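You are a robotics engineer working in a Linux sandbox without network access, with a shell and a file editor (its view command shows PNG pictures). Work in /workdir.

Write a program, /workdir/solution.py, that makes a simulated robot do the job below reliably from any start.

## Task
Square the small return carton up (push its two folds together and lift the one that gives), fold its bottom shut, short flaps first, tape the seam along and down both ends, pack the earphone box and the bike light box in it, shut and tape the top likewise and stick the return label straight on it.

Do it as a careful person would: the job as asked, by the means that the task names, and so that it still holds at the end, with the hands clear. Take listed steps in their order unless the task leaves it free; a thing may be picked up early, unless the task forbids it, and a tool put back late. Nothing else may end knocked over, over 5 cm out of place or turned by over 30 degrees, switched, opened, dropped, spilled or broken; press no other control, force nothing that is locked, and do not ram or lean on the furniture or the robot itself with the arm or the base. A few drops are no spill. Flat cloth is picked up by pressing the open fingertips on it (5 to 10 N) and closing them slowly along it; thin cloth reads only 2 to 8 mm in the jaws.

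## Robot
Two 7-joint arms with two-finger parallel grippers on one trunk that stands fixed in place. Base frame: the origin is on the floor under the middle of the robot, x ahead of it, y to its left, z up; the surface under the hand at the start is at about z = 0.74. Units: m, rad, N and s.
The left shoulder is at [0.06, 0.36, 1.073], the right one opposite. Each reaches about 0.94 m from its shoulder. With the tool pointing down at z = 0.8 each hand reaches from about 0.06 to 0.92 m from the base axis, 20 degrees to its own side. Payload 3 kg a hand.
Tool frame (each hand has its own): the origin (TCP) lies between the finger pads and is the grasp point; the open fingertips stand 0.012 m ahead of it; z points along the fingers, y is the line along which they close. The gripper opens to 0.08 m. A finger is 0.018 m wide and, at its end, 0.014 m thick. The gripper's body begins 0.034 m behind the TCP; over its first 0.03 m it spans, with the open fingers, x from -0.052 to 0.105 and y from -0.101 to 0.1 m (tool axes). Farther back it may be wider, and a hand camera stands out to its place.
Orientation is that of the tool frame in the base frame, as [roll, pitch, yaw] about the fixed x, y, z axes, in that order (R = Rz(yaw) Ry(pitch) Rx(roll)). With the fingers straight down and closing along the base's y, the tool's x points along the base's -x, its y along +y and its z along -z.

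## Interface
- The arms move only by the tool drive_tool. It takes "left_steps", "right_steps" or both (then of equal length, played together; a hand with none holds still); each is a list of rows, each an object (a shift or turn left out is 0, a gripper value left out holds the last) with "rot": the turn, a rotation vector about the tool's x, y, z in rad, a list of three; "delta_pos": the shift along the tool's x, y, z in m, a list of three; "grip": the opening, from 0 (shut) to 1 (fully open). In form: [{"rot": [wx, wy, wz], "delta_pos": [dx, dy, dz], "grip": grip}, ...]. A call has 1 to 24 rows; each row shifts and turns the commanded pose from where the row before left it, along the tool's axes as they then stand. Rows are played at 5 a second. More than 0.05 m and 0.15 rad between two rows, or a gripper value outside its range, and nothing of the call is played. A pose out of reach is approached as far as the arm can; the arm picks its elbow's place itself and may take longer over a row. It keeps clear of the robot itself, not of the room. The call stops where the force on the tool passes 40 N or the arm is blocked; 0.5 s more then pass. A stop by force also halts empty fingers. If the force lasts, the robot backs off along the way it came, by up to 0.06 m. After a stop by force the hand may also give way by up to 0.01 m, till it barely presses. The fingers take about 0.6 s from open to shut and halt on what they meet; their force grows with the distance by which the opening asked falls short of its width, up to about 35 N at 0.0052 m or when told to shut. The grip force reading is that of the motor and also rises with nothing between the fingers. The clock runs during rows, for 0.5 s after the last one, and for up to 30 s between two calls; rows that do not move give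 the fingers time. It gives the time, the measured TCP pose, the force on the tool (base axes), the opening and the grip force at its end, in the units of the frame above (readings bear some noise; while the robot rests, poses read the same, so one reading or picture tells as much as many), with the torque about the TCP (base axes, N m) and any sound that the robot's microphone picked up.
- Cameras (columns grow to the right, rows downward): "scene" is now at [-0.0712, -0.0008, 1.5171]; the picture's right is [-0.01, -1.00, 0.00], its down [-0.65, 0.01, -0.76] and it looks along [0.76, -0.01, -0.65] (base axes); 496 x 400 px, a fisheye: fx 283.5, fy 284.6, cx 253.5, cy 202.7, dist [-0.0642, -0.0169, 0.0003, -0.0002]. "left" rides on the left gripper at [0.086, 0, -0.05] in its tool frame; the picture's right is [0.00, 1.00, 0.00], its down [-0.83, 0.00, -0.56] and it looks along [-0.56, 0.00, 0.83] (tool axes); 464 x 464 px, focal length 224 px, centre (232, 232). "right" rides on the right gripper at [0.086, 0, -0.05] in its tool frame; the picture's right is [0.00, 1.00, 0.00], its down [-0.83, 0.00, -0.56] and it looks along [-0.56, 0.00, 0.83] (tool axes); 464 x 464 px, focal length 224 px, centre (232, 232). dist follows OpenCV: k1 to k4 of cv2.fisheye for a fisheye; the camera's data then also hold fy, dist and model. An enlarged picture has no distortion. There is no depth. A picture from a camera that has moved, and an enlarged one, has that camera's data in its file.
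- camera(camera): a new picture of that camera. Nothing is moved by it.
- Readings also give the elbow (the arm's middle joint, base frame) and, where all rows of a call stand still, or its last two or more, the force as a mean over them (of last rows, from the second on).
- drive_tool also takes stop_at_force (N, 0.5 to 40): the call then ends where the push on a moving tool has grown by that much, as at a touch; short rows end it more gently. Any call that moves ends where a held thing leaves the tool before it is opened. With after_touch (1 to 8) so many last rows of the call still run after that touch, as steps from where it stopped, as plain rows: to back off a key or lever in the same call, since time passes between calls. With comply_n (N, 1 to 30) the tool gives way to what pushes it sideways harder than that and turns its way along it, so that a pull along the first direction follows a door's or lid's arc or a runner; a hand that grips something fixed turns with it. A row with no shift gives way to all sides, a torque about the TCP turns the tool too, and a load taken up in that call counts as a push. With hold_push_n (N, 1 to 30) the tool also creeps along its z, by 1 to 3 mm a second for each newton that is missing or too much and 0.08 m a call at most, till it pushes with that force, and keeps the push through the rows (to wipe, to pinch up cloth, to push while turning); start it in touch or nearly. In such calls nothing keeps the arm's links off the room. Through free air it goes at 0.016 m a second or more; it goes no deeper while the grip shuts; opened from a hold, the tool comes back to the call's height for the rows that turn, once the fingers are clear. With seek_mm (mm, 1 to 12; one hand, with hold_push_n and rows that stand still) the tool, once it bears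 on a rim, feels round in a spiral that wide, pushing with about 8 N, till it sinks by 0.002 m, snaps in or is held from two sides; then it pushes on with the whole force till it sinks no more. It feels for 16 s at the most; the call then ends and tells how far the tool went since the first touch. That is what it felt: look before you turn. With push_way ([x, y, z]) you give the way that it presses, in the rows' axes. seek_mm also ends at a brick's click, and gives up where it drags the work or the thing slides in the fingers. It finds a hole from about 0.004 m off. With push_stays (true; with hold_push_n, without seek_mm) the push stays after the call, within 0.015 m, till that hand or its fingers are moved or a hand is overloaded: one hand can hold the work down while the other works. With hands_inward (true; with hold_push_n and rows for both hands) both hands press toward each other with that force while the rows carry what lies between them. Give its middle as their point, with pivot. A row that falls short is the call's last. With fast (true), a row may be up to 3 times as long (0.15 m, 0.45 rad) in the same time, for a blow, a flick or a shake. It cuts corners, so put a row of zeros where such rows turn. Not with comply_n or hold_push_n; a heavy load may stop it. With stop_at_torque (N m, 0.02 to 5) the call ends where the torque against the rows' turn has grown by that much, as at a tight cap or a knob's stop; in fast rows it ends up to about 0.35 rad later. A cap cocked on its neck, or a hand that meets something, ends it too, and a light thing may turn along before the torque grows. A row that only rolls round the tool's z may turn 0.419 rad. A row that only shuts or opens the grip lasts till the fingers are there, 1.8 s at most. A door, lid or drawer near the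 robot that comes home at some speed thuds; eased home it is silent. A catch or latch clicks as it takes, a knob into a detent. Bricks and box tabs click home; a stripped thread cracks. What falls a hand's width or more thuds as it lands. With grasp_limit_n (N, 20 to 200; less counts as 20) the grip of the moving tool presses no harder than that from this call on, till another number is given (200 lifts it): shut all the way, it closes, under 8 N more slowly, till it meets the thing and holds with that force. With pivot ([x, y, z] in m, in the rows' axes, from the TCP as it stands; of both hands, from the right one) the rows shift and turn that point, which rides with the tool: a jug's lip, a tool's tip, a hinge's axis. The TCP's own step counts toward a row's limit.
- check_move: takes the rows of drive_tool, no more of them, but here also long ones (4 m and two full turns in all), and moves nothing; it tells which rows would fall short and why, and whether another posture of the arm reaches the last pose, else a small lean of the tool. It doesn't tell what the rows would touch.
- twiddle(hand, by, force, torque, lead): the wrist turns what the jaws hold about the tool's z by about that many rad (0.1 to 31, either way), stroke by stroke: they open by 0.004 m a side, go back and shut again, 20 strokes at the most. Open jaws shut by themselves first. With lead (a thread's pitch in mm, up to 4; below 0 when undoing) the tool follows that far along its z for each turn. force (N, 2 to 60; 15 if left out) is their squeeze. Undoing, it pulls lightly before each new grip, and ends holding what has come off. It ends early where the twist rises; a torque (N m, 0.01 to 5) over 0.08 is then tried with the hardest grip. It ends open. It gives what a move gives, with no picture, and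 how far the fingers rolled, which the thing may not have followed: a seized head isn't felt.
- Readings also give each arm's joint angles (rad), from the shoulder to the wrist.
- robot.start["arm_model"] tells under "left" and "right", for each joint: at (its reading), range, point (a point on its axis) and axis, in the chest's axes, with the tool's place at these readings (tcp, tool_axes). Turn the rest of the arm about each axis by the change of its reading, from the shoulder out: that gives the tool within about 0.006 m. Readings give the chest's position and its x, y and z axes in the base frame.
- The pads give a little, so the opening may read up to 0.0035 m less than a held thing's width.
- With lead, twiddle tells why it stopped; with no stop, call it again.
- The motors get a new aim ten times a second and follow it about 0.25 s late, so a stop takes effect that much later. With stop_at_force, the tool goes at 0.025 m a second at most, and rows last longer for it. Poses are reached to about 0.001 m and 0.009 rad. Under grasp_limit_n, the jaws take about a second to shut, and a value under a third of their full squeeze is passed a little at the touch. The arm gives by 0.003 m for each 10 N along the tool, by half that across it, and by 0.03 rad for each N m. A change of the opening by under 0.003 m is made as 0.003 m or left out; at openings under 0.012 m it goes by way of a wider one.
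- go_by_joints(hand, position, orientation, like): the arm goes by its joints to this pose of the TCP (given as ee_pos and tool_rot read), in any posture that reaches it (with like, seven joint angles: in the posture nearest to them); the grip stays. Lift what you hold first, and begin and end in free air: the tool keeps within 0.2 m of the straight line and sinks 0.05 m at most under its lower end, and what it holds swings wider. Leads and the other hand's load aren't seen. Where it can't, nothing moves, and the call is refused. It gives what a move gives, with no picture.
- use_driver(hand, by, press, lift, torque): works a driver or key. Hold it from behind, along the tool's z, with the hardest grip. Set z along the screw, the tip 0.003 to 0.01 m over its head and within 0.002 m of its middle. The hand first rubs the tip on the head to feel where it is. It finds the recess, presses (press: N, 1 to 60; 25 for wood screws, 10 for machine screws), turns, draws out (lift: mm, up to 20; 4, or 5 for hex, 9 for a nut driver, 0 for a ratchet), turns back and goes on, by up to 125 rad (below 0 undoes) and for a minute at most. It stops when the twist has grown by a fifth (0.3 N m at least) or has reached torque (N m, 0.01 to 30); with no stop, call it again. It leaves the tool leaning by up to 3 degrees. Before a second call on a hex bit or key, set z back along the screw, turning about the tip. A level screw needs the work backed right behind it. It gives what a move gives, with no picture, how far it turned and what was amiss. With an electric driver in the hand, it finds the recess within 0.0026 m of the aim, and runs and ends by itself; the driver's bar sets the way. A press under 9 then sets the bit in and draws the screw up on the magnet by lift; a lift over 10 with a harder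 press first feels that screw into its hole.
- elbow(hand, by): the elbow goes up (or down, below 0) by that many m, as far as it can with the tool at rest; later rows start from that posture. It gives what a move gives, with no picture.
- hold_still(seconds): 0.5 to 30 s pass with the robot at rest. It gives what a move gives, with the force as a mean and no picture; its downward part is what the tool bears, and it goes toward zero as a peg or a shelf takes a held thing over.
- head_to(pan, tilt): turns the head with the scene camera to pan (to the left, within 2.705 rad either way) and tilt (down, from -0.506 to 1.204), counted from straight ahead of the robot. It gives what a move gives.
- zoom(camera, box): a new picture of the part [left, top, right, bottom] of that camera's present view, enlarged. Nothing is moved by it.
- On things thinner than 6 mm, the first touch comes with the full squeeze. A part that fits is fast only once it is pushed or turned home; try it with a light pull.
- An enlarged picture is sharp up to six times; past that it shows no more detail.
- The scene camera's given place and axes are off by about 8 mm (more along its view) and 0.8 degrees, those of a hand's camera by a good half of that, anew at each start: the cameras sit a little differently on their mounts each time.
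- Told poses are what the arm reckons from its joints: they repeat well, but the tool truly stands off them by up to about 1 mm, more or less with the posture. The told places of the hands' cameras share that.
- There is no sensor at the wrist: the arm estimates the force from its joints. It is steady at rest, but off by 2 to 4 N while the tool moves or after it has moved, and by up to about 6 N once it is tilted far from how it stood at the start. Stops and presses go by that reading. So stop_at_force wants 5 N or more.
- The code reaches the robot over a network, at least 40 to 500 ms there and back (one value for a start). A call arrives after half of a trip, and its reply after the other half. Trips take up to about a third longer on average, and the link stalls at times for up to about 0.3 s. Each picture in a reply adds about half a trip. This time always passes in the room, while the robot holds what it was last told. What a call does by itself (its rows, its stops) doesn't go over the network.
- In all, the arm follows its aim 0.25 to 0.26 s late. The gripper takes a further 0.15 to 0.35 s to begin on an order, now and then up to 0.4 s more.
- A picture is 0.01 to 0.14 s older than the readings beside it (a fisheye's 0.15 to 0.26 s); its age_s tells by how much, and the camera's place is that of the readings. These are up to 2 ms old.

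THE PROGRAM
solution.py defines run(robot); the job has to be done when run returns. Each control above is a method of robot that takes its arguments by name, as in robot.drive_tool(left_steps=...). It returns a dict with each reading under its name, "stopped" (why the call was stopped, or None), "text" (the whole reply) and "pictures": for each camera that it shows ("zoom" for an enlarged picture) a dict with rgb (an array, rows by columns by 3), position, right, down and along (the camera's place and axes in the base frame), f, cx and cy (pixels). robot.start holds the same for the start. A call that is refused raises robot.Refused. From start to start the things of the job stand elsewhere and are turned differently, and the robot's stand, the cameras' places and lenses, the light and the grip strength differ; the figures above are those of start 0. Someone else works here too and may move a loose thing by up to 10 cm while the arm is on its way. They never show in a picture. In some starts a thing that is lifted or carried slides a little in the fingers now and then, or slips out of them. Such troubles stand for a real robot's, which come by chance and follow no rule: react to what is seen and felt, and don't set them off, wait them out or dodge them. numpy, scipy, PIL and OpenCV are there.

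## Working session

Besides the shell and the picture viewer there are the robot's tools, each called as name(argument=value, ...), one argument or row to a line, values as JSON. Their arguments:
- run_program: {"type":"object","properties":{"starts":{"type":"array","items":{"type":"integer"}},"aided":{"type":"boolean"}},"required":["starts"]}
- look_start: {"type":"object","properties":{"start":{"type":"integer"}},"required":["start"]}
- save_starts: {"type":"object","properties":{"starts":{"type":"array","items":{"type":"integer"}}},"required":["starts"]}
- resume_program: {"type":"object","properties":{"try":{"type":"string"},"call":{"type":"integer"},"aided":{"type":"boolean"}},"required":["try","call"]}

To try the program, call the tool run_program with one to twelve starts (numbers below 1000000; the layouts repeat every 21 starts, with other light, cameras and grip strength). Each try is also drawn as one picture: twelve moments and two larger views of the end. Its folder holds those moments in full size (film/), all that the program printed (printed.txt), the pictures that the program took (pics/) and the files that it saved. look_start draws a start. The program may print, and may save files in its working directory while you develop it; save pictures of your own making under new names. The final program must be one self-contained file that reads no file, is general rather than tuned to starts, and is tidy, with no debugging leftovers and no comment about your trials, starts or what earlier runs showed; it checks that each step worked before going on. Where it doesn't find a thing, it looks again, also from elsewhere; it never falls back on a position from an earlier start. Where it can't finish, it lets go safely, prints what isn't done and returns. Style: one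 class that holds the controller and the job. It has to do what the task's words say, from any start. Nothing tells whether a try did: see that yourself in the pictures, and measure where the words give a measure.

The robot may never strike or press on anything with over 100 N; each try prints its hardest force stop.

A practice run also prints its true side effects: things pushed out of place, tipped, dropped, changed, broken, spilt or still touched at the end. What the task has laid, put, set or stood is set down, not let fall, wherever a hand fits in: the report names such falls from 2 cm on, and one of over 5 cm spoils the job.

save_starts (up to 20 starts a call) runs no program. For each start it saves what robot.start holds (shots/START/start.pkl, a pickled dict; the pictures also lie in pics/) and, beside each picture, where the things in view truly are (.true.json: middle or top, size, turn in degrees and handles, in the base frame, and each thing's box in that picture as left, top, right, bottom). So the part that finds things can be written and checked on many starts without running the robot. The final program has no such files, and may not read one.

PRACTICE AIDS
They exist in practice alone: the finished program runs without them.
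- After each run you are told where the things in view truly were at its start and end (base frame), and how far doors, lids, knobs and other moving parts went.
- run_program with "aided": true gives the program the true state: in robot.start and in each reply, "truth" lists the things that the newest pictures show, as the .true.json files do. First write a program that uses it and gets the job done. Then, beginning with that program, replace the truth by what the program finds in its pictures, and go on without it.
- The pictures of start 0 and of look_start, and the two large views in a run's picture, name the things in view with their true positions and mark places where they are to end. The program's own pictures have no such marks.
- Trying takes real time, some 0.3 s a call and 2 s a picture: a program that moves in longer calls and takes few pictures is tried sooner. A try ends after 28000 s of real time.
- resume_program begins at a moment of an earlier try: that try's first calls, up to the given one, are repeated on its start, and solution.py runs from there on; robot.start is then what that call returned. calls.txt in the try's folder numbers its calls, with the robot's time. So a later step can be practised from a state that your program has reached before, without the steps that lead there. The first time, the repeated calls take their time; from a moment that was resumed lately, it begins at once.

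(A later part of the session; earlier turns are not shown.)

```bash
cd /workdir && cat dev.py && cat mk2.py && cat x.py && cat lg.sh el.sh && cat vis.py && cat mont.py
```

```text
import pickle, traceback, time
from PIL import Image
np.set_printoptions(precision=4, suppress=True, linewidth=200)
FIRST, LAST = 'survey', 'short1'
STATE = None


class Spy:
    def __init__(self, robot, dev): self._r, self._d, self.start, self.Refused = robot, dev, robot.start, robot.Refused
    def __getattr__(self, name):
        f = getattr(self._r, name)
        def call(**kw):
            d = self._d; r = f(**kw); d.calls += 1
            for t in r.get('truth') or []:
                d.truth[t['name'].replace('small return carton ', '').replace('small return ', '')] = dict(t, call=d.calls)
            print('###', d.calls, name, {k: (v if not k.endswith('steps') else len(v)) for k, v in kw.items()}, '\n', r['text'][:1500], file=d.text, flush=True)
            if 'right_elbow' in r: d.elbow = min(d.elbow, r['right_elbow'][1])
            for l in r['text'].split('\n'):
                if 'reach' in l or 'stopped' in l or 'thud' in l or 'left the' in l: d.log('   !!', d.calls, l[:260])
            return r
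        return call


class Dev(Job):
    def __init__(self, robot):
        self.calls, self.truth, self.elbow, self.out = 0, {}, 0, open('log.txt', 'w'); self.text = open('text.txt', 'w')
        super().__init__(Spy(robot, self))
        for t in robot.start.get('truth') or []: self.truth[t['name'].replace('small return carton ', '').replace('small return ', '')] = dict(t, call=0)
    def log(self, *a): print(*a, file=self.out, flush=True)
    def seen(self, cams=('scene',)):
        c = self.calls
        for cam in cams: self.pic = self.robot.camera(camera=cam)['pictures'][cam]
        return {k: t for k, t in self.truth.items() if t['call'] > c}
    def hunt(self, ok, cams=('scene', 'left', 'right')):
        c = self.calls
        for cam in cams + ('z1', 'z2', 'z3'):
            if cam[0] == 'z': self.robot.zoom(camera='scene', box={'z1': [170, 130, 340, 290], 'z2': [100, 150, 260, 290], 'z3': [280, 160, 420, 290]}[cam])
            else: self.robot.camera(camera=cam)
            T = {k: t for k, t in self.truth.items() if t['call'] > c}
            if ok(T): return T
        return T
    def true_carton(self, T):
        c = self.carton; rows = []; yaws = []
        for k, t in T.items():
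            if k.endswith('flap'):
                p = c.local(t['pivot'])[:2]
                N = [vec(0, .075), vec(0, -.075)] if k.split()[0] in ('front', 'back') else [vec(.11, 0), vec(-.11, 0)]
                n = min(N, key=lambda n: np.linalg.norm(n - p)); rows.append((n, p))
                yaws.append((k.split()[0] in ('front', 'back'), wrap(np.degrees(np.arctan2(t['axis'][1], t['axis'][0])) - c.yaw, 90)))
        if not rows: return None
        th = np.mean([y for l, y in yaws if l] or [y for l, y in yaws]); R = rz(th)[:2, :2]
        d = np.mean([p - R @ n for n, p in rows], 0)
        o = c.point(vec(*d, 0)); return Place(o[0], o[1], c.yaw + th)
    def report(self, what, look=True):
        s = f"[{self.now['clock']:.0f} #{self.calls}] {what}:"
        A = self.carton.axes if self.carton is not None and self.carton.yaw > -60 else np.eye(3)
        for h in HANDS:
            s += f" {h[0]} e{((self.position(h) - self.aim[h][0]) @ A * 1000).round(1)} F{(self.force(h) @ A).round(0)} w{self.opening(h) * 1000:.1f}"
        if self.opening('right') > 0.018 and self.now['right_finger_force'] > 10: s += f" T{(np.array(self.now['right_torque']) @ self.axes('right')).round(2)}"
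        if look:
            T = self.seen()
            s += ' | ' + ' '.join(f"{k[0]}{k.split()[1][0]}={t['now']:g}" for k, t in sorted(T.items()) if 'now' in t and abs(t['now']) > 2.5 and k not in ('back wall', 'right wall'))
            if self.carton is not None and self.carton.yaw > -60:
                c = self.true_carton(T)
                if c: s += f" | d{(self.carton.local(c.origin)[:2] * 1000).round(1)} {c.yaw - self.carton.yaw:.1f}"
            if 'label' in what and 'return label' in T: t = T['return label']; s += f" L{t['centre']} {t['yaw']} {t['tilt']} {t['foot_top_z']}"
            if 'inside' in T: s += f" in{T['inside'].get('top')}"
            if 'ack' in what or 'nside' in what or 'stag' in what: s += str([(T[k]['centre'], T[k]['yaw'], T[k]['tilt']) for k in BOXES if k in T])
        self.log(s)
    def snap(self, name, cam='right', box=None):
        r = self.robot.zoom(camera=cam, box=box) if box else self.robot.camera(camera=cam)
        p = list(r['pictures'].values())[0]; self.shots = getattr(self, 'shots', 0) + 1
        Image.fromarray(np.asarray(p['rgb'], np.uint8)).save(f'v{self.shots:02d}_{name}.png')
    def place(self, name, turn=0):
        t = self.truth[name]; return Place(t['centre'][0], t['centre'][1], t['yaw'] + turn)
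    def find_things(self):
        self.log(sorted(self.hunt(lambda T: all(k in T for k in list(BOXES) + ['red tape gun']))))
        for n in BOXES: self.boxes[n] = self.place(n, 90)
        self.gun = self.place('red tape gun'); self.find_label()
    def find_box(self, name): self.hunt(lambda T: name in T); self.boxes[name] = self.place(name, 90)
    def find_label(self): self.label = self.place('return label', 90); self.label.origin[2] = FEEDER
    def find_gun(self): self.gun = self.place('red tape gun')
    def find_flat(self):
        self.hunt(lambda T: 'left wall' in T or 'back wall' in T); t = max((self.truth[k] for k in ('left wall', 'back wall')), key=lambda t: t['call'])
        yaw = np.degrees(np.arctan2(-t['axis'][1], -t['axis'][0])); c = vec(*t['centre'][:2], 0) - rz(yaw) @ vec(0, 0.11 if 'left' in t['name'] else -0.075, 0)
        self.flat = Place(c[0], c[1], yaw); self.log('flat', c, yaw)
    def find_tube(self):
        self.hunt(lambda T: 'back wall' in T); t = self.truth['back wall']; self.log('tube', t['centre'], t['axis'], t['now'], self.carton.origin)
        self.carton = Place(t['centre'][0], t['centre'][1], -90)
    def find_carton(self):
        c = self.true_carton(self.hunt(lambda T: sum(k.endswith('flap') for k in T) >= 2)) or self.carton
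        self.log('carton', c.origin, round(c.yaw, 1), 'moved', (self.carton.local(c.origin)[:2] * 1000).round(1)); self.carton = c
    def run(self):
        names = [n for n, _ in self.steps()]
        if FIRST != 'survey':
            st = pickle.loads(STATE)
            for k in ('flat', 'carton', 'gun', 'label'): setattr(self, k, st[k] and Place(*st[k]))
            self.boxes = {n: Place(*v) for n, v in st['boxes'].items()}
            self.truth = dict(st['truth'], **self.truth)
            self.rim, self.long_flaps, self.front = st['rim'], st['long_flaps'], st.get('front', 1); self.calls = st['calls']
            self.aim = {h: (np.array(p), np.array(R)) for h, (p, R) in st['aim'].items()}
            self.wait(0.5)
        f = lambda p: p and (float(p.origin[0]), float(p.origin[1]), float(p.yaw))
        for n, step in self.steps()[names.index(FIRST):names.index(LAST) + 1]:
            self.log('=====', n, 'call', self.calls, 'clock', self.now['clock']); self.elbow = 0
            try: step()
            except Exception as e:
                self.log(traceback.format_exc()[-700:]); print('FAILED in', n, repr(e)[:200]); self.report('failed'); return
            self.wait(0.5)
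            self.log('elbow', self.elbow, [np.round(self.now[h + '_joint angles'], 2) for h in HANDS])
            st = dict({k: f(getattr(self, k)) for k in ('flat', 'carton', 'gun', 'label')}, boxes={k: f(v) for k, v in self.boxes.items()}, truth={k: dict(t, call=0) for k, t in self.truth.items() if 'carton' not in t['name']}, rim=self.rim, front=self.front, long_flaps=self.long_flaps, calls=self.calls, aim={h: (p.tolist(), R.tolist()) for h, (p, R) in self.aim.items()})
            pickle.dump(st, open(f'after_{n}.pkl', 'wb'))
        self.report('end')


def run(robot):
    Dev(robot).run()
import sys, pickle, re
first, last = sys.argv[1:3]
s = open('job.py').read() + open('dev.py').read().replace("FIRST, LAST = 'survey', 'short1'", f"FIRST, LAST = {first!r}, {last!r}")
if len(sys.argv) > 3:
    b = open(sys.argv[3], 'rb').read(); s = s.replace('STATE = None', 'STATE = %r' % b); print('resume at call', pickle.loads(b)['calls'])
import os
if os.environ.get('X'): s += open('x.py').read()
open('solution.py', 'w').write(s); compile(s, 'solution.py', 'exec')

class X(Dev):
    def report(self, what, look=True):
        if 'label' in what: self.snap(what.replace('label','').strip(), 'right', [132,200,332,400] if 'peel' not in what else None)
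        super().report(what, look)
    def run(self):
        self.park(*HANDS); self.hunt(lambda T: 'return label' in T); self.find_label()
        err = {26: .003, 35: -.003}.get(round(self.label.yaw), 0); self.log('err', err, self.label.origin, self.label.yaw)
        self.label.origin = self.label.point(vec(err, 0, 0))
        try: self.take_label()
        except Trouble as t: self.log(t); self.report('label failed')
        self.log(self.elbow, self.now['right_joint angles'])
        for k in range(4):
            p = vec(.55 + .02 * k, -.2, 1.05 + .02 * k); self.jump('right', (p, down(270 - 20 * k)), [.3, 0, 0, 2.2, 0, 1, -1.2]); m = self.position('right') - p; acc = []
            for d in (vec(.01, .01, .01), vec(-.01, -.01, -.01), vec(.01, -.01, .01), vec(-.01, .01, -.01)):
                self.shift('right', d); self.shift('right', -d, step=.004, rest=3); acc.append(self.position('right') - p)
            self.log('after jump', (m * 1000).round(1), 'mean', (np.mean(acc, 0) * 1000).round(1))
            if err or self.label.yaw: break
def run(robot): X(robot).run()
#!/bin/bash
# lg.sh RUN_DIR FROM_STEP
sed -n "/= $2/,\$p" runs/$1/log.txt | grep -v "^  File\|^    [a-z~]\|^     \|not listed\|^Traceback\|^$" | sed -E 's/ +/ /g; s/\[ /[/g; s/ \]/]/g; s/\. / /g; s/\.\]/]/g; s/array//g' | cut -c1-${3:-200}
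#!/bin/bash
# el.sh RUN FROM TO [hand]
H=${4:-right}
awk -v a=$2 -v b=$3 -v H=$H '/^###/{c=$2;k=$3;seen=0} $0~H"_ee_pos"{p=$2$3$4} $0~H"_joint"{j=$3$4$5$6$7$8$9} $0~H"_elbow"{if(c>=a&&c<=b&&j!=lj){print c,substr(k,1,5),p,"el",$2$3$4,j};lj=j}' runs/$1/text.txt
import json, numpy as np, cv2
from PIL import Image
from base import *
def load(path):
    d=json.load(open(path.replace('.png','.json'))); d={k:(np.array(v) if isinstance(v,list) else v) for k,v in d.items()}
    d['rgb']=np.array(Image.open(path).convert('RGB')); return d
def proj(pic,P): return Base.project(None,pic,P)
def ray(pic,u,v):
    d=pic['along']+pic['right']*(u-pic['cx'])/pic['f']+pic['down']*(v-pic['cy'])/pic['f']; return d/np.linalg.norm(d)
def onz(pic,u,v,z):
    d=ray(pic,u,v); return pic['position']+d*(z-pic['position'][2])/d[2]
def tri(obs):
    A=np.zeros((3,3)); b=np.zeros(3)
    for pic,u,v in obs:
        d=ray(pic,u,v); P=np.eye(3)-np.outer(d,d); A+=P; b+=P@pic['position']
    return np.linalg.solve(A,b)
def ortho(pic,z,x0,x1,y0,y1,res=0.0005,grid=0.01):
    xs=np.arange(x1,x0,-res); ys=np.arange(y1,y0,-res)
    P=np.stack(np.broadcast_arrays(xs[:,None],ys[None,:],z),-1).astype(float)
    uv=proj(pic,P).astype(np.float32)-0.5
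    im=cv2.remap(pic['rgb'],uv[...,0],uv[...,1],cv2.INTER_CUBIC)
    if grid:
        ov=im.copy()
        for x in np.arange(np.ceil(x0/grid)*grid,x1,grid):
            r=int(round((x1-x)/res)); cv2.line(ov,(0,r),(im.shape[1],r),(0,255,255),1); cv2.putText(im,'%.2f'%x,(0,r),0,0.35,(255,255,0),1)
        for k,y in enumerate(np.arange(np.ceil(y0/grid)*grid,y1,grid)):
            c=int(round((y1-y)/res)); cv2.line(ov,(c,0),(c,im.shape[0]),(0,255,255),1); cv2.putText(im,'%.2f'%y,(c,10+10*(k%2)),0,0.35,(255,255,0),1)
        im=cv2.addWeighted(im,0.8,ov,0.2,0)
    return im
import sys
from PIL import Image
out=sys.argv[1]; cols=int(sys.argv[2]); fs=sys.argv[3:]
ims=[Image.open(f).convert('RGB') for f in fs]
w=max(i.width for i in ims); h=max(i.height for i in ims)
rows=(len(ims)+cols-1)//cols
W=Image.new('RGB',(w*cols,h*rows))
for k,i in enumerate(ims): W.paste(i,(k%cols*w,k//cols*h))
W.save(out)
```

```bash
cd /workdir && sed -n 340,560p job.py
```

```text
        self.move(left=left(85, 0.02, 0.002), step=0.003)
        self.move(left=[left(85, 0.05, 0.03), left(85, 0.12, 0.2), self.parked('left')])
        self.report('alone')
        self.move(right=[right(a, 0.002, -0.002) for a in range(90, 135, 4)], rest=2)
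        self.report('overbent')
        self.wait(20)
        self.move(right=[right(a, 0.002, -0.002) for a in range(128, 91, -4)])
        self.move(right=right(92, 0.002, 0.01), step=0.003)
        self.shift('right', vec(-0.02, -0.03, 0.1))
        self.carton = Place(x, tube, -90)
        self.report('squared')

    def stand_up(self):
        """Takes the lying tube by its upper flap, stands it bottom up and turns it to the work place."""
        start, goal = self.carton.origin, self.work_place()
        axes = down(-90, 0) @ rx(90)
        half_height = FLAP + WALL / 2
        grasp = vec(-half_height + 0.019, 0, HALF_W + CARD / 2)

        def held(x, y, pitch, turn, lift, opening=None):
            middle = vec(x, y, TABLE + half_height * sin(pitch) + (HALF_W + CARD) * cos(pitch) + lift)
            spin = rz(turn) @ ry(pitch)
            return middle + spin @ grasp, spin @ axes, opening

        self.go('right', (vec(0.5, -0.05, 1.08), None, 0.05))
        self.jump('right', held(start[0] - 0.055, start[1], 0, 0, 0.12), [1.32, 0.72, -0.35, 1.93, -1.95, 1.14, 1.19])
        self.go('right', held(start[0] - 0.055, start[1], 0, 0, 0))
        self.go('right', held(start[0], start[1], 0, 0, 0), step=0.015, rest=1)
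        self.grip('right', 0.0, limit=30)
        self.report('pinched')
        if abs(self.opening('right') - CARD) > 0.0025:
            raise Trouble('the flap is not between the fingers')
        y = max(0.06, goal.origin[1] + 0.02)
        path = [held(start[0] + (0.6 - start[0]) * a / 90, start[1] + (y - start[1]) * a / 90, a, 0,
                     np.interp(a, [0, 10, 30, 90], [0, 0.01, 0.025, 0.02])) for a in range(0, 91, 10)]
        turn = goal.yaw - 90
        path += [held(0.6 + (goal.origin[0] - 0.6) * k, y + (goal.origin[1] - y) * k, 90, turn * k, 0.02)
                 for k in np.linspace(0.1, 1, 10)]
        self.go('right', *path, step=0.02, turn=0.1, rest=1)
        self.report('carried')
        self.go('right', held(*goal.origin[:2], 90, turn, 0.0), step=0.005, rest=2)
        self.grip('right', 0.04)
        self.shift('right', up(0.06), step=0.02)
        self.carton, self.rim, self.long_flaps = goal, RIM_UPSIDE_DOWN, 0.0
        self.park('right')

    # ---------------------------------------------------------------- folding

    def at(self, x, y, z, axes, opening=None):
        """A pose given along the seam, across it and above the hinges of the long flaps."""
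        return self.carton.pose(vec(x, y, self.rim + z), axes, opening)

    def fold_short_flaps(self):
        """Pinches both short flaps to true the carton, then pushes them in past level till their creases keep the fold."""
        def both(ways, twist=0.0):
            def pose(end, y, lean, out, tip, width):
                return self.at(end * (HALF_L + out), y, tip + TIP - 0.004, down(twist - 90, lean), width)
            return {'left': [pose(-1, -0.002, 0, *way) for way in ways], 'right': [pose(1, 0.0076, -15, *way) for way in ways]}

        self.move(**both([(0.002, 0.12, 0.05)]))
        self.move(**both([(0.002, 0.058, 0.05)]), step=0.02)
        self.move(**both([(0.002, 0.058, 0.0)], 1.0), rest=6, grasp_limit_n=200)
        self.report('trued')
        self.move(**both([(0.002, 0.058, 0.012)], 1.0), rest=3)
        self.move(**both([(0.002, 0.095, 0.012), (0.042, 0.095, 0.012), (0.042, 0.048, 0.012)]), step=0.02)
        self.report('beside')
        self.move(**both([(0.042 - 0.016 * k, 0.048 - 0.016 * k, 0.012 + 0.068 * k) for k in np.linspace(0, 1, 12)]), rest=2)
        self.report('short flaps pushed')
        self.move(**both([(0.026, 0.02, 0.08), (0.024, 0.0, 0.08)]), step=0.005, rest=2)
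        self.report('short flaps level')
        self.move(**both([(0.024, -0.012, 0.08)]), step=0.004, rest=2)
        self.report('short flaps in')
        self.wait(7)
        self.report('short flaps held')
        self.move(**both([(0.024, 0.03, 0.08)]), step=0.012)
        self.move(**both([(0.024, 0.12, 0.08)]))
        self.report('short flaps free')
        self.park(*HANDS)

    def fold_long_flaps(self):
        """The left hand holds the short flaps while the right turns one long flap in; then it sweeps the other."""
        def pinch(angle, x, lift=0.0, opening=None):
            turn = rx(-angle)
            p = vec(x, -HALF_W, lift) + turn @ vec(0, -CARD / 2, 0.052)
            return self.at(*p, turn @ down(0, 90), opening)

        def hold(tip):
            return self.at(0, -0.013, tip + 0.0145, down(-90, 25), 0.08)

        def sweep(angle, gap=0.0, lift=0.0):
            r = np.interp(angle, [0, 90], [0.056, 0.035])
            y = HALF_W - r * sin(angle) + (CARD + gap) * cos(angle) - 0.04
            y = max(y, HALF_W - FLAP * sin(angle) + CARD + gap - 0.04) if angle < 0 else y
            return self.at(-0.005, y, r * cos(angle) + (CARD + gap) * sin(angle) + TIP + lift, down(180), 0.08)

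        first = self.long_flaps
        self.move(left=hold(0.12), right=(self.carton.point(vec(-0.1, -0.25, 1.08)), down(200), 0.05))
        self.jump('right', pinch(first, -0.19, 0.06), [1.15, 0.33, -0.3, 2.33, -1.88, 1.31, -0.43])
        self.move(left=hold(0.03), right=pinch(first, -0.16), step=0.025)
        self.move(left=hold(-0.001), right=pinch(first, -0.098), step=0.01, rest=1)
        self.grip('right', 0.0, limit=200)
        self.report('holding')
        if abs(self.opening('right') - CARD) > 0.0025:
            raise Trouble('the long flap is not between the fingers')
        self.go('right', *[pinch(a, -0.098) for a in np.arange(first, 46, 4)], rest=1)
        self.report('rolled')
        p, axes, _ = hold(0)
        self.go('left', (p - 0.03 * axes[:, 2],), step=0.01)
        self.shift('left', up(0.1))
        self.move(left=sweep(first, 0.018, 0.07), right=pinch(65, -0.098))
        self.go('left', sweep(first, 0.018), step=0.025)
        self.go('left', *[sweep(a) for a in np.arange(first, 66, 5)], step=0.01, rest=1)
        self.report('swept')
        self.grip('right', 0.012)
        self.go('right', pinch(65, -0.17), step=0.015)
        self.go('left', sweep(80), sweep(90, -0.008), step=0.004, rest=2)
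        self.report('straddled')
        self.shift('right', vec(-0.04, -0.12, 0.08))
        self.jump('right', (vec(0.52, -0.3, 1.05), down(180)), HOME['right'])
        self.wait(2)
        self.shift('left', up(0.05), step=0.012)

    # ---------------------------------------------------------------- taping

    def gun_grip(self, lift=0.0, opening=None):
        return self.gun.pose(GUN_GRIP + up(lift), down(180), opening)

    def gun_raising(self):
        """Poses that turn the gun nearly upright while its head, too heavy for the grip, slides on the table."""
        start = self.gun.point(GUN_GRIP + down(180) @ ROLLER) * vec(1, 1, 0)
        spin = Rotation.from_matrix(UPRIGHT @ down(180).T).as_rotvec(degrees=True) / 120
        poses = []
        for turn, share in zip((2, 6, 12, 20, 30, 40, 50, 60, 70, 80, 88), (0, 0.15, 0.3, 0.45, 0.6, 0.7, 0.8, 0.9, 1, 1, 1)):
            axes = rz(self.gun.yaw * (1 - share) - 0.45 * max(0, turn - 50)) @ Rotation.from_rotvec(spin * turn, degrees=True).as_matrix() @ down(180)
            lean = np.hypot(*axes[:2, 2])
            height = max(-0.029 * axes[2, 2] + 0.006 * lean, -0.025 * axes[2, 2] + ROLLER_R * lean)
            poses.append((start + vec((0.68 - start[0]) * share, 0, TABLE + height + 0.001) - axes @ ROLLER, axes))
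        return poses

    def roller(self, x, z, slant):
        """The right hand's pose with the gun's roller over the seam; slant leans the handle to the robot."""
        axes = ry(-slant) @ UPRIGHT
        return self.at(*(vec(x, 0, z) - axes @ ROLLER), axes)

    def take_gun(self):
        self.park('right')
        self.go('right', self.gun_grip(0.1, 0.05))
        self.go('right', self.gun_grip(0.03), self.gun_grip(), step=0.015, rest=1)
        self.grip('right', 0.0, limit=200)
        self.report('gun')
        if abs(self.opening('right') - 0.022) > 0.004:
            raise Trouble('the tape gun is not in the hand')
        raising = self.gun_raising()
        self.go('right', *raising, step=0.02, turn=0.1)
        self.shift('right', up(0.03), step=0.015)
        self.shift('right', up(0.09), step=0.03)
        self.report('raised')

    def put_gun_back(self):
        raising = self.gun_raising()
        p, axes = raising[-1]
        self.go('right', (p + up(0.12), axes), (p + up(0.02),), step=0.03, turn=0.12)
        self.go('right', *raising[::-1], self.gun_grip(), step=0.02, turn=0.1, rest=1)
        self.report('gun back')
        self.grip('right', 0.05)
        self.shift('right', up(0.1))

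    def steadying(self, x, y, z, axes):
        """The open left hand leaning out beside the carton, with its upper fingertip over a point of the top."""
        return self.at(*(vec(x, y, CARD + z) - axes @ vec(0, -0.04, TIP)), axes, 0.08)

    def load(self):
        """The force on the gun in the carton's axes, and its torque about the fingers."""
        return np.append(self.force('right') @ self.carton.axes, self.now['right_torque'] @ self.axes('right')[:, 2])

    def roll(self, spots, inward, push, depth, tries):
        """Rolls along one face through spots (x, z, slant), keeping up a push. Where no tape is heard to run, it
        goes back and presses harder. Gives the depth that the push needed, or None if the tape did not take."""
        across = inward[0] < 0
        give = 0.0017 if across else 0.0005

        def pose(spot, deep):
            return self.roller(*(vec(*spot[:2]) + deep * inward), spot[2])

        def missing():
            load = self.load() - self.idle_load
            return push - (load[3] / ROLLER[0] if across else -load[[0, 2]] @ inward)

        for _ in range(3 if across else 8):
            self.go('right', pose(spots[0], depth), step=0.004, rest=3)
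            self.report('press %.4f %.1f' % (depth, push - missing()), False)
            if missing() < 0.15 * push:
                break
            depth += min(0.8 * give * missing(), 0.004)
        for start, end in zip(spots, spots[1:]):
            for attempt in range(tries):
                if attempt:
                    self.go('right', pose(end, depth - 0.012), pose(start, depth - 0.012), step=0.006)
                    depth += 0.002
                    self.go('right', pose(start, depth), step=0.004, rest=1)
                self.heard = ''
                self.go('right', pose(end, depth), step=0.005, turn=0.05, rest=3)
                self.report('roll %s %.4f %.1f %s' % (np.round(end, 3), depth, push - missing(), self.heard), False)
                if 'rip' in self.heard:
                    depth += np.clip(0.5 * give * missing(), -0.002, 0.002)
                    break
            else:
                return None
        return depth

    def lay_strip(self, from_far_end):
        """Tapes up the far end, if the grip can press there, along the seam and down the near end, and cuts the
        strip. Tells whether the far end was taped."""
        wall, top = HALF_L + CARD + ROLLER_R, CARD + ROLLER_R

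        def steady(y, z):
            return self.steadying(0.03, y, z, down(180) @ rx(50))

        if from_far_end:
            self.go('left', self.at(-0.04, 0, 0.05, down(180), 0.08))
            self.go('left', self.at(-0.04, 0, TIP - 0.005, down(180)), step=0.008)
```

```bash
cd /workdir && for s in 1 3 4 6; do echo == $s; cat runs/059_start$s/log.txt | sed -E 's/ +/ /g' | cut -c1-230; ls runs/059_start$s; done
```

```text
== 1
err 0 [ 0.635 -0.325 0.815] -23.0
calls.txt
film
film.png
log.txt
pics
printed.txt
solution.py
text.txt
== 3
err 0 [ 0.738 -0.425 0.815] 0.0
[9 #6] before label: l e[-0.1 -0.4 0. ] F[ 0. 1. -0.] w80.0 r e[0. 0. 0.] F[0. 0. 2.] w60.1 | L[0.738, -0.425, 0.815] -90.0 0 [0.814, 0.816] in[0.653, 0.105, 0.818]
[13 #10] under label: l e[-0.1 -0.4 0. ] F[0. 1. 0.] w80.0 r e[-0.2 -0.4 -0.6] F[-0. -0. 2.] w60.1 | L[0.738, -0.425, 0.815] -90.0 0 [0.814, 0.816] in[0.653, 0.105, 0.818]
[16 #13] label half: l e[-0.1 -0.5 0. ] F[0. 1. 0.] w80.0 r e[-0. -0.9 -0.1] F[ 1. -1. 0.] w60.1 | L[0.739, -0.425, 0.823] -90.0 0 [0.815, 0.83] in[0.653, 0.105, 0.818]
[19 #16] label raised: l e[-0.1 -0.5 0. ] F[0. 0. 0.] w80.0 r e[ 0.4 -0.3 -0.1] F[-4. 2. -0.] w60.1 | L[0.745, -0.425, 0.829] -90.0 0 [0.815, 0.843] in[0.653, 0.105, 0.818]
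[24 #19] label pinched: l e[-0.2 -0.4 0. ] F[0. 1. 0.] w80.0 r e[ 0.2 -0.8 0.9] F[-0. -1. 3.] w0.4 | L[0.744, -0.425, 0.83] -90.0 0 [0.815, 0.844] in[0.653, 0.105, 0.818]
[28 #22] label peeled: l e[-0. -0.4 -0.1] F[0. 0. 1.] w80.0 r e[ 0.4 0.1 -0.8] F[0. 0. 0.] w0.4 | L[0.669, -0.425, 0.95] -90.0 65 [0.905, 0.995] in[0.653, 0.105, 0.818]
-0.3861 [0.208, 0.126, -0.276, 2.361, 0.401, 0.145, -2.012]
after jump [-0.1 -0.2 -0.3] mean [ 0.1 -0.2 -0.2]
after jump [0.1 0. 0. ] mean [-0. 0. 0.1]
after jump [ 0.1 -0.4 -0.2] mean [0.1 0.1 0.1]
after jump [-0.2 -0.3 -0.4] mean [-0.1 -0.2 -0.2]
calls.txt
film
film.png
log.txt
pics
printed.txt
solution.py
text.txt
v01_before.png
v02_under.png
v03_half.png
v04_raised.png
v05_pinched.png
v06_peeled.png
== 4
err 0.003 [ 0.718 -0.36 0.815] 26.0
[9 #5] before label: l e[ 0.3 -0.1 -0.8] F[-0. 0. -1.] w80.1 r e[0. 0. 0.] F[ 3. -2. 2.] w60.1 | L[0.718, -0.36, 0.815] -64.0 0 [0.814, 0.816] in[0.615, 0.2, 0.818]
[13 #9] under label: l e[ 0.2 -0.1 -0.8] F[-0. -1. -1.] w80.1 r e[-0.3 -0.4 -0.4] F[ 3. -3. -0.] w60.1 | L[0.718, -0.36, 0.815] -64.0 0 [0.814, 0.816] in[0.615, 0.2, 0.818]
[16 #12] label half: l e[ 0.2 -0.1 -0.8] F[ 1. -1. -1.] w80.1 r e[-0.8 -0.3 -0.1] F[ 2. -3. -0.] w60.1 | L[0.72, -0.36, 0.823] -64.0 0 [0.815, 0.831] in[0.615, 0.2, 0.818]
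[18 #15] label raised: l e[ 0.3 -0.1 -0.8] F[ 1. -1. -2.] w80.1 r e[-0.3 -0.1 -0.4] F[ 3. -2. 1.] w60.1 | L[0.726, -0.357, 0.83] -64.0 0 [0.815, 0.844] in[0.615, 0.2, 0.818]
[23 #18] label pinched: l e[ 0.2 -0.1 -0.8] F[ 0. -0. -1.] w80.1 r e[-0.4 -0.2 0.1] F[ 4. -1. 2.] w0.5 | L[0.725, -0.357, 0.83] -64.0 0 [0.815, 0.844] in[0.615, 0.2, 0.818]
[28 #21] label peeled: l e[ 0.2 -0.2 -0.8] F[ 0. 0. -1.] w80.1 r e[-0.9 0.1 -0.1] F[ 2. -2. 0.] w0.5 | L[0.657, -0.389, 0.951] -64.0 65 [0.906, 0.996] in[0.615, 0.2, 0.818]
-0.3851 [0.157, 0.096, -0.204, 2.32, 0.806, 0.358, -2.78]
after jump [0.1 0.8 0.3] mean [-0.1 0.1 0. ]
calls.txt
film
film.png
log.txt
pics
printed.txt
solution.py
text.txt
v01_before.png
v02_under.png
v03_half.png
v04_raised.png
v05_pinched.png
v06_peeled.png
== 6
err -0.003 [ 0.628 -0.476 0.815] 35.0
[9 #5] before label: l e[-0. 0.1 -0.7] F[ 1. 0. -1.] w80.2 r e[0. 0. 0.] F[0. 2. 2.] w60.0 | L[0.628, -0.476, 0.815] -55.0 0 [0.814, 0.816] in[0.623, 0.089, 0.818]
[13 #9] under label: l e[-0.2 0.2 -0.6] F[ 2. -1. -1.] w80.2 r e[ 0.3 0.5 -0.6] F[0. 0. 2.] w60.0 | L[0.628, -0.476, 0.815] -55.0 0 [0.814, 0.816] in[0.623, 0.089, 0.818]
[16 #12] label half: l e[-0.1 0.1 -0.7] F[ 2. -1. -1.] w80.2 r e[-0.2 0.1 -0.3] F[0. 1. 1.] w60.0 | L[0.629, -0.476, 0.822] -55.0 0 [0.815, 0.828] in[0.623, 0.089, 0.818]
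[19 #15] label raised: l e[-0.1 0.1 -0.7] F[ 2. -1. -1.] w80.2 r e[0.2 0.5 0. ] F[ 0. 0. -0.] w60.0 | L[0.633, -0.473, 0.828] -55.0 0 [0.815, 0.841] in[0.623, 0.089, 0.818]
[24 #18] label pinched: l e[-0.2 0.2 -0.7] F[ 1. -1. -1.] w80.2 r e[1.1 0.6 2.1] F[3. 2. 7.] w0.4 | L[0.618, -0.483, 0.844] -55.0 61 [0.815, 0.873] in[0.623, 0.089, 0.818]
[28 #21] label peeled: l e[-0. 0.1 -0.7] F[ 0. -1. -0.] w80.2 r e[ 0. 0. -0.2] F[0. 1. 1.] w0.4 | L[0.57, -0.517, 0.948] -55.0 65 [0.903, 0.993] in[0.623, 0.089, 0.818]
-0.4401 [-0.531, -0.033, 0.14, 2.423, 0.82, 0.616, -3.222]
after jump [ 0.2 0.5 -0.5] mean [0.1 0.1 0.1]
calls.txt
film
film.png
log.txt
pics
printed.txt
solution.py
text.txt
v01_before.png
v02_under.png
v03_half.png
v04_raised.png
v05_pinched.png
v06_peeled.png
```

```bash
cd /workdir && ls runs/057_start3/pics | wc -l && ls runs/057_start3/pics | grep -v json | tr '\n' ' ' | cut -c1-1500; echo; cat runs/057_start3/pics/$(ls runs/057_start3/pics | grep scene.json | head -1); echo; ls runs | tail -20; ls shots/3 shots/3/pics; python3 mont.py tmp/m.png 3 runs/059_start4/v0*.png
```

```text
210
000_left.png 000_right.png 000_scene.png 003_scene.png 004_left.png 005_right.png 006_zoom.png 007_zoom.png 008_zoom.png 010_scene.png 025_scene.png 026_scene.png 042_scene.png 043_scene.png 044_left.png 045_right.png 046_zoom.png 047_zoom.png 048_zoom.png 053_scene.png 057_scene.png 063_scene.png 065_scene.png 067_scene.png 069_scene.png 071_scene.png 075_scene.png 077_scene.png 083_scene.png 085_scene.png 092_scene.png 096_scene.png 104_scene.png 108_scene.png 111_scene.png 113_scene.png 115_scene.png 117_scene.png 119_scene.png 122_scene.png 126_scene.png 133_scene.png 135_scene.png 141_scene.png 145_scene.png 151_scene.png 158_scene.png 162_scene.png 164_scene.png 179_scene.png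 183_scene.png 191_scene.png 197_scene.png 202_scene.png 205_scene.png 212_scene.png 213_zoom.png 219_scene.png 223_scene.png 224_zoom.png 226_scene.png 228_scene.png 229_zoom.png 231_scene.png 234_scene.png 235_zoom.png 241_scene.png 245_scene.png 246_zoom.png 253_scene.png 254_scene.png 261_scene.png 263_scene.png 264_zoom.png 267_scene.png 268_scene.png 269_scene.png 278_scene.png 279_scene.png 286_scene.png 288_scene.png 289_zoom.png 292_scene.png 295_scene.png 299_scene.png 302_scene.png 304_scene.png 306_scene.png 308_scene.png 310_scene.png 313_scene.png 316_scene.png 322_scene.png 324_scene.png 330_scene.png 334_scene.png 340_scene.png 347_scene.png 351_scene.png 353_scene.png 366_scene.png 370_scene.png 377_scene.png 382_scene.png 392_scene.png 

{"position": [-0.0698, 0.003, 1.5201], "right": [0.0319, -0.9995, 0.0], "down": [-0.621, -0.0198, -0.7836], "along": [0.7832, 0.025, -0.6213], "f": 283.5, "cx": 253.5, "cy": 202.7, "fy": 284.6, "dist": [-0.0642, -0.0169, 0.0003, -0.0002], "model": "fisheye", "age_s": 0.194}
047_start4
048_start4
049_start4
050_start4
051_start4
052_start4
053_start4
054_start4
055_start4
056_start13
056_start3
056_start4
057_start13
057_start3
057_start4
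058_start3
059_start1
059_start3
059_start4
059_start6
shots/3:
pics
start.pkl

shots/3/pics:
000_left.json
000_left.png
000_left.true.json
000_right.json
000_right.png
000_right.true.json
000_scene.json
000_scene.png
000_scene.true.json
```

View /workdir/tmp/m.png

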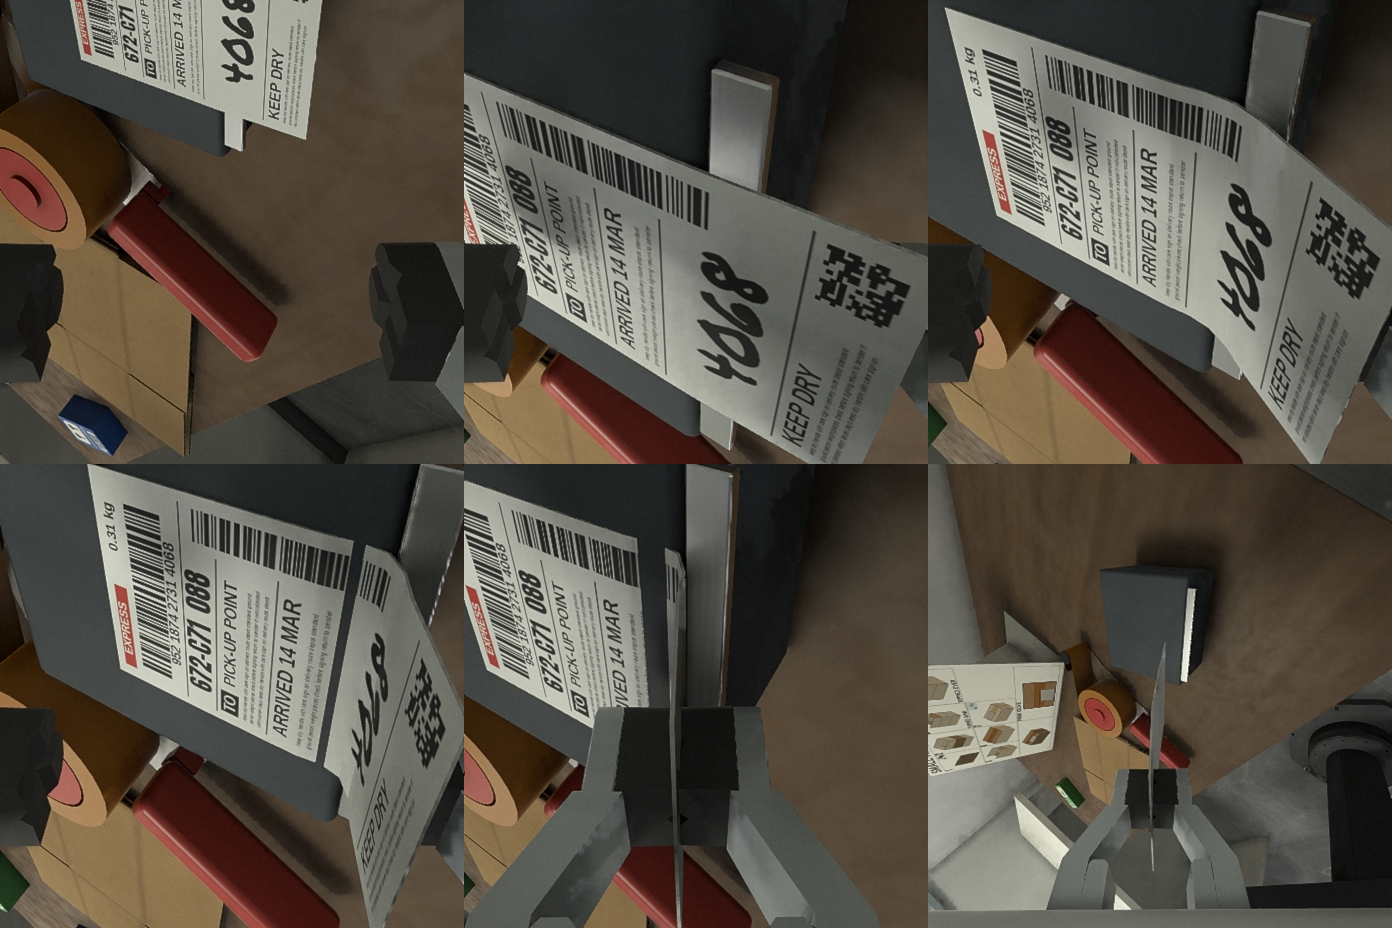

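```bash
cd /workdir && P=runs/057_start3/pics; python3 mont.py tmp/m.png 3 $P/003_scene.png $P/006_zoom.png $P/008_zoom.png $P/083_scene.png $P/096_scene.png $P/126_scene.png
```

```text
(no output)
```

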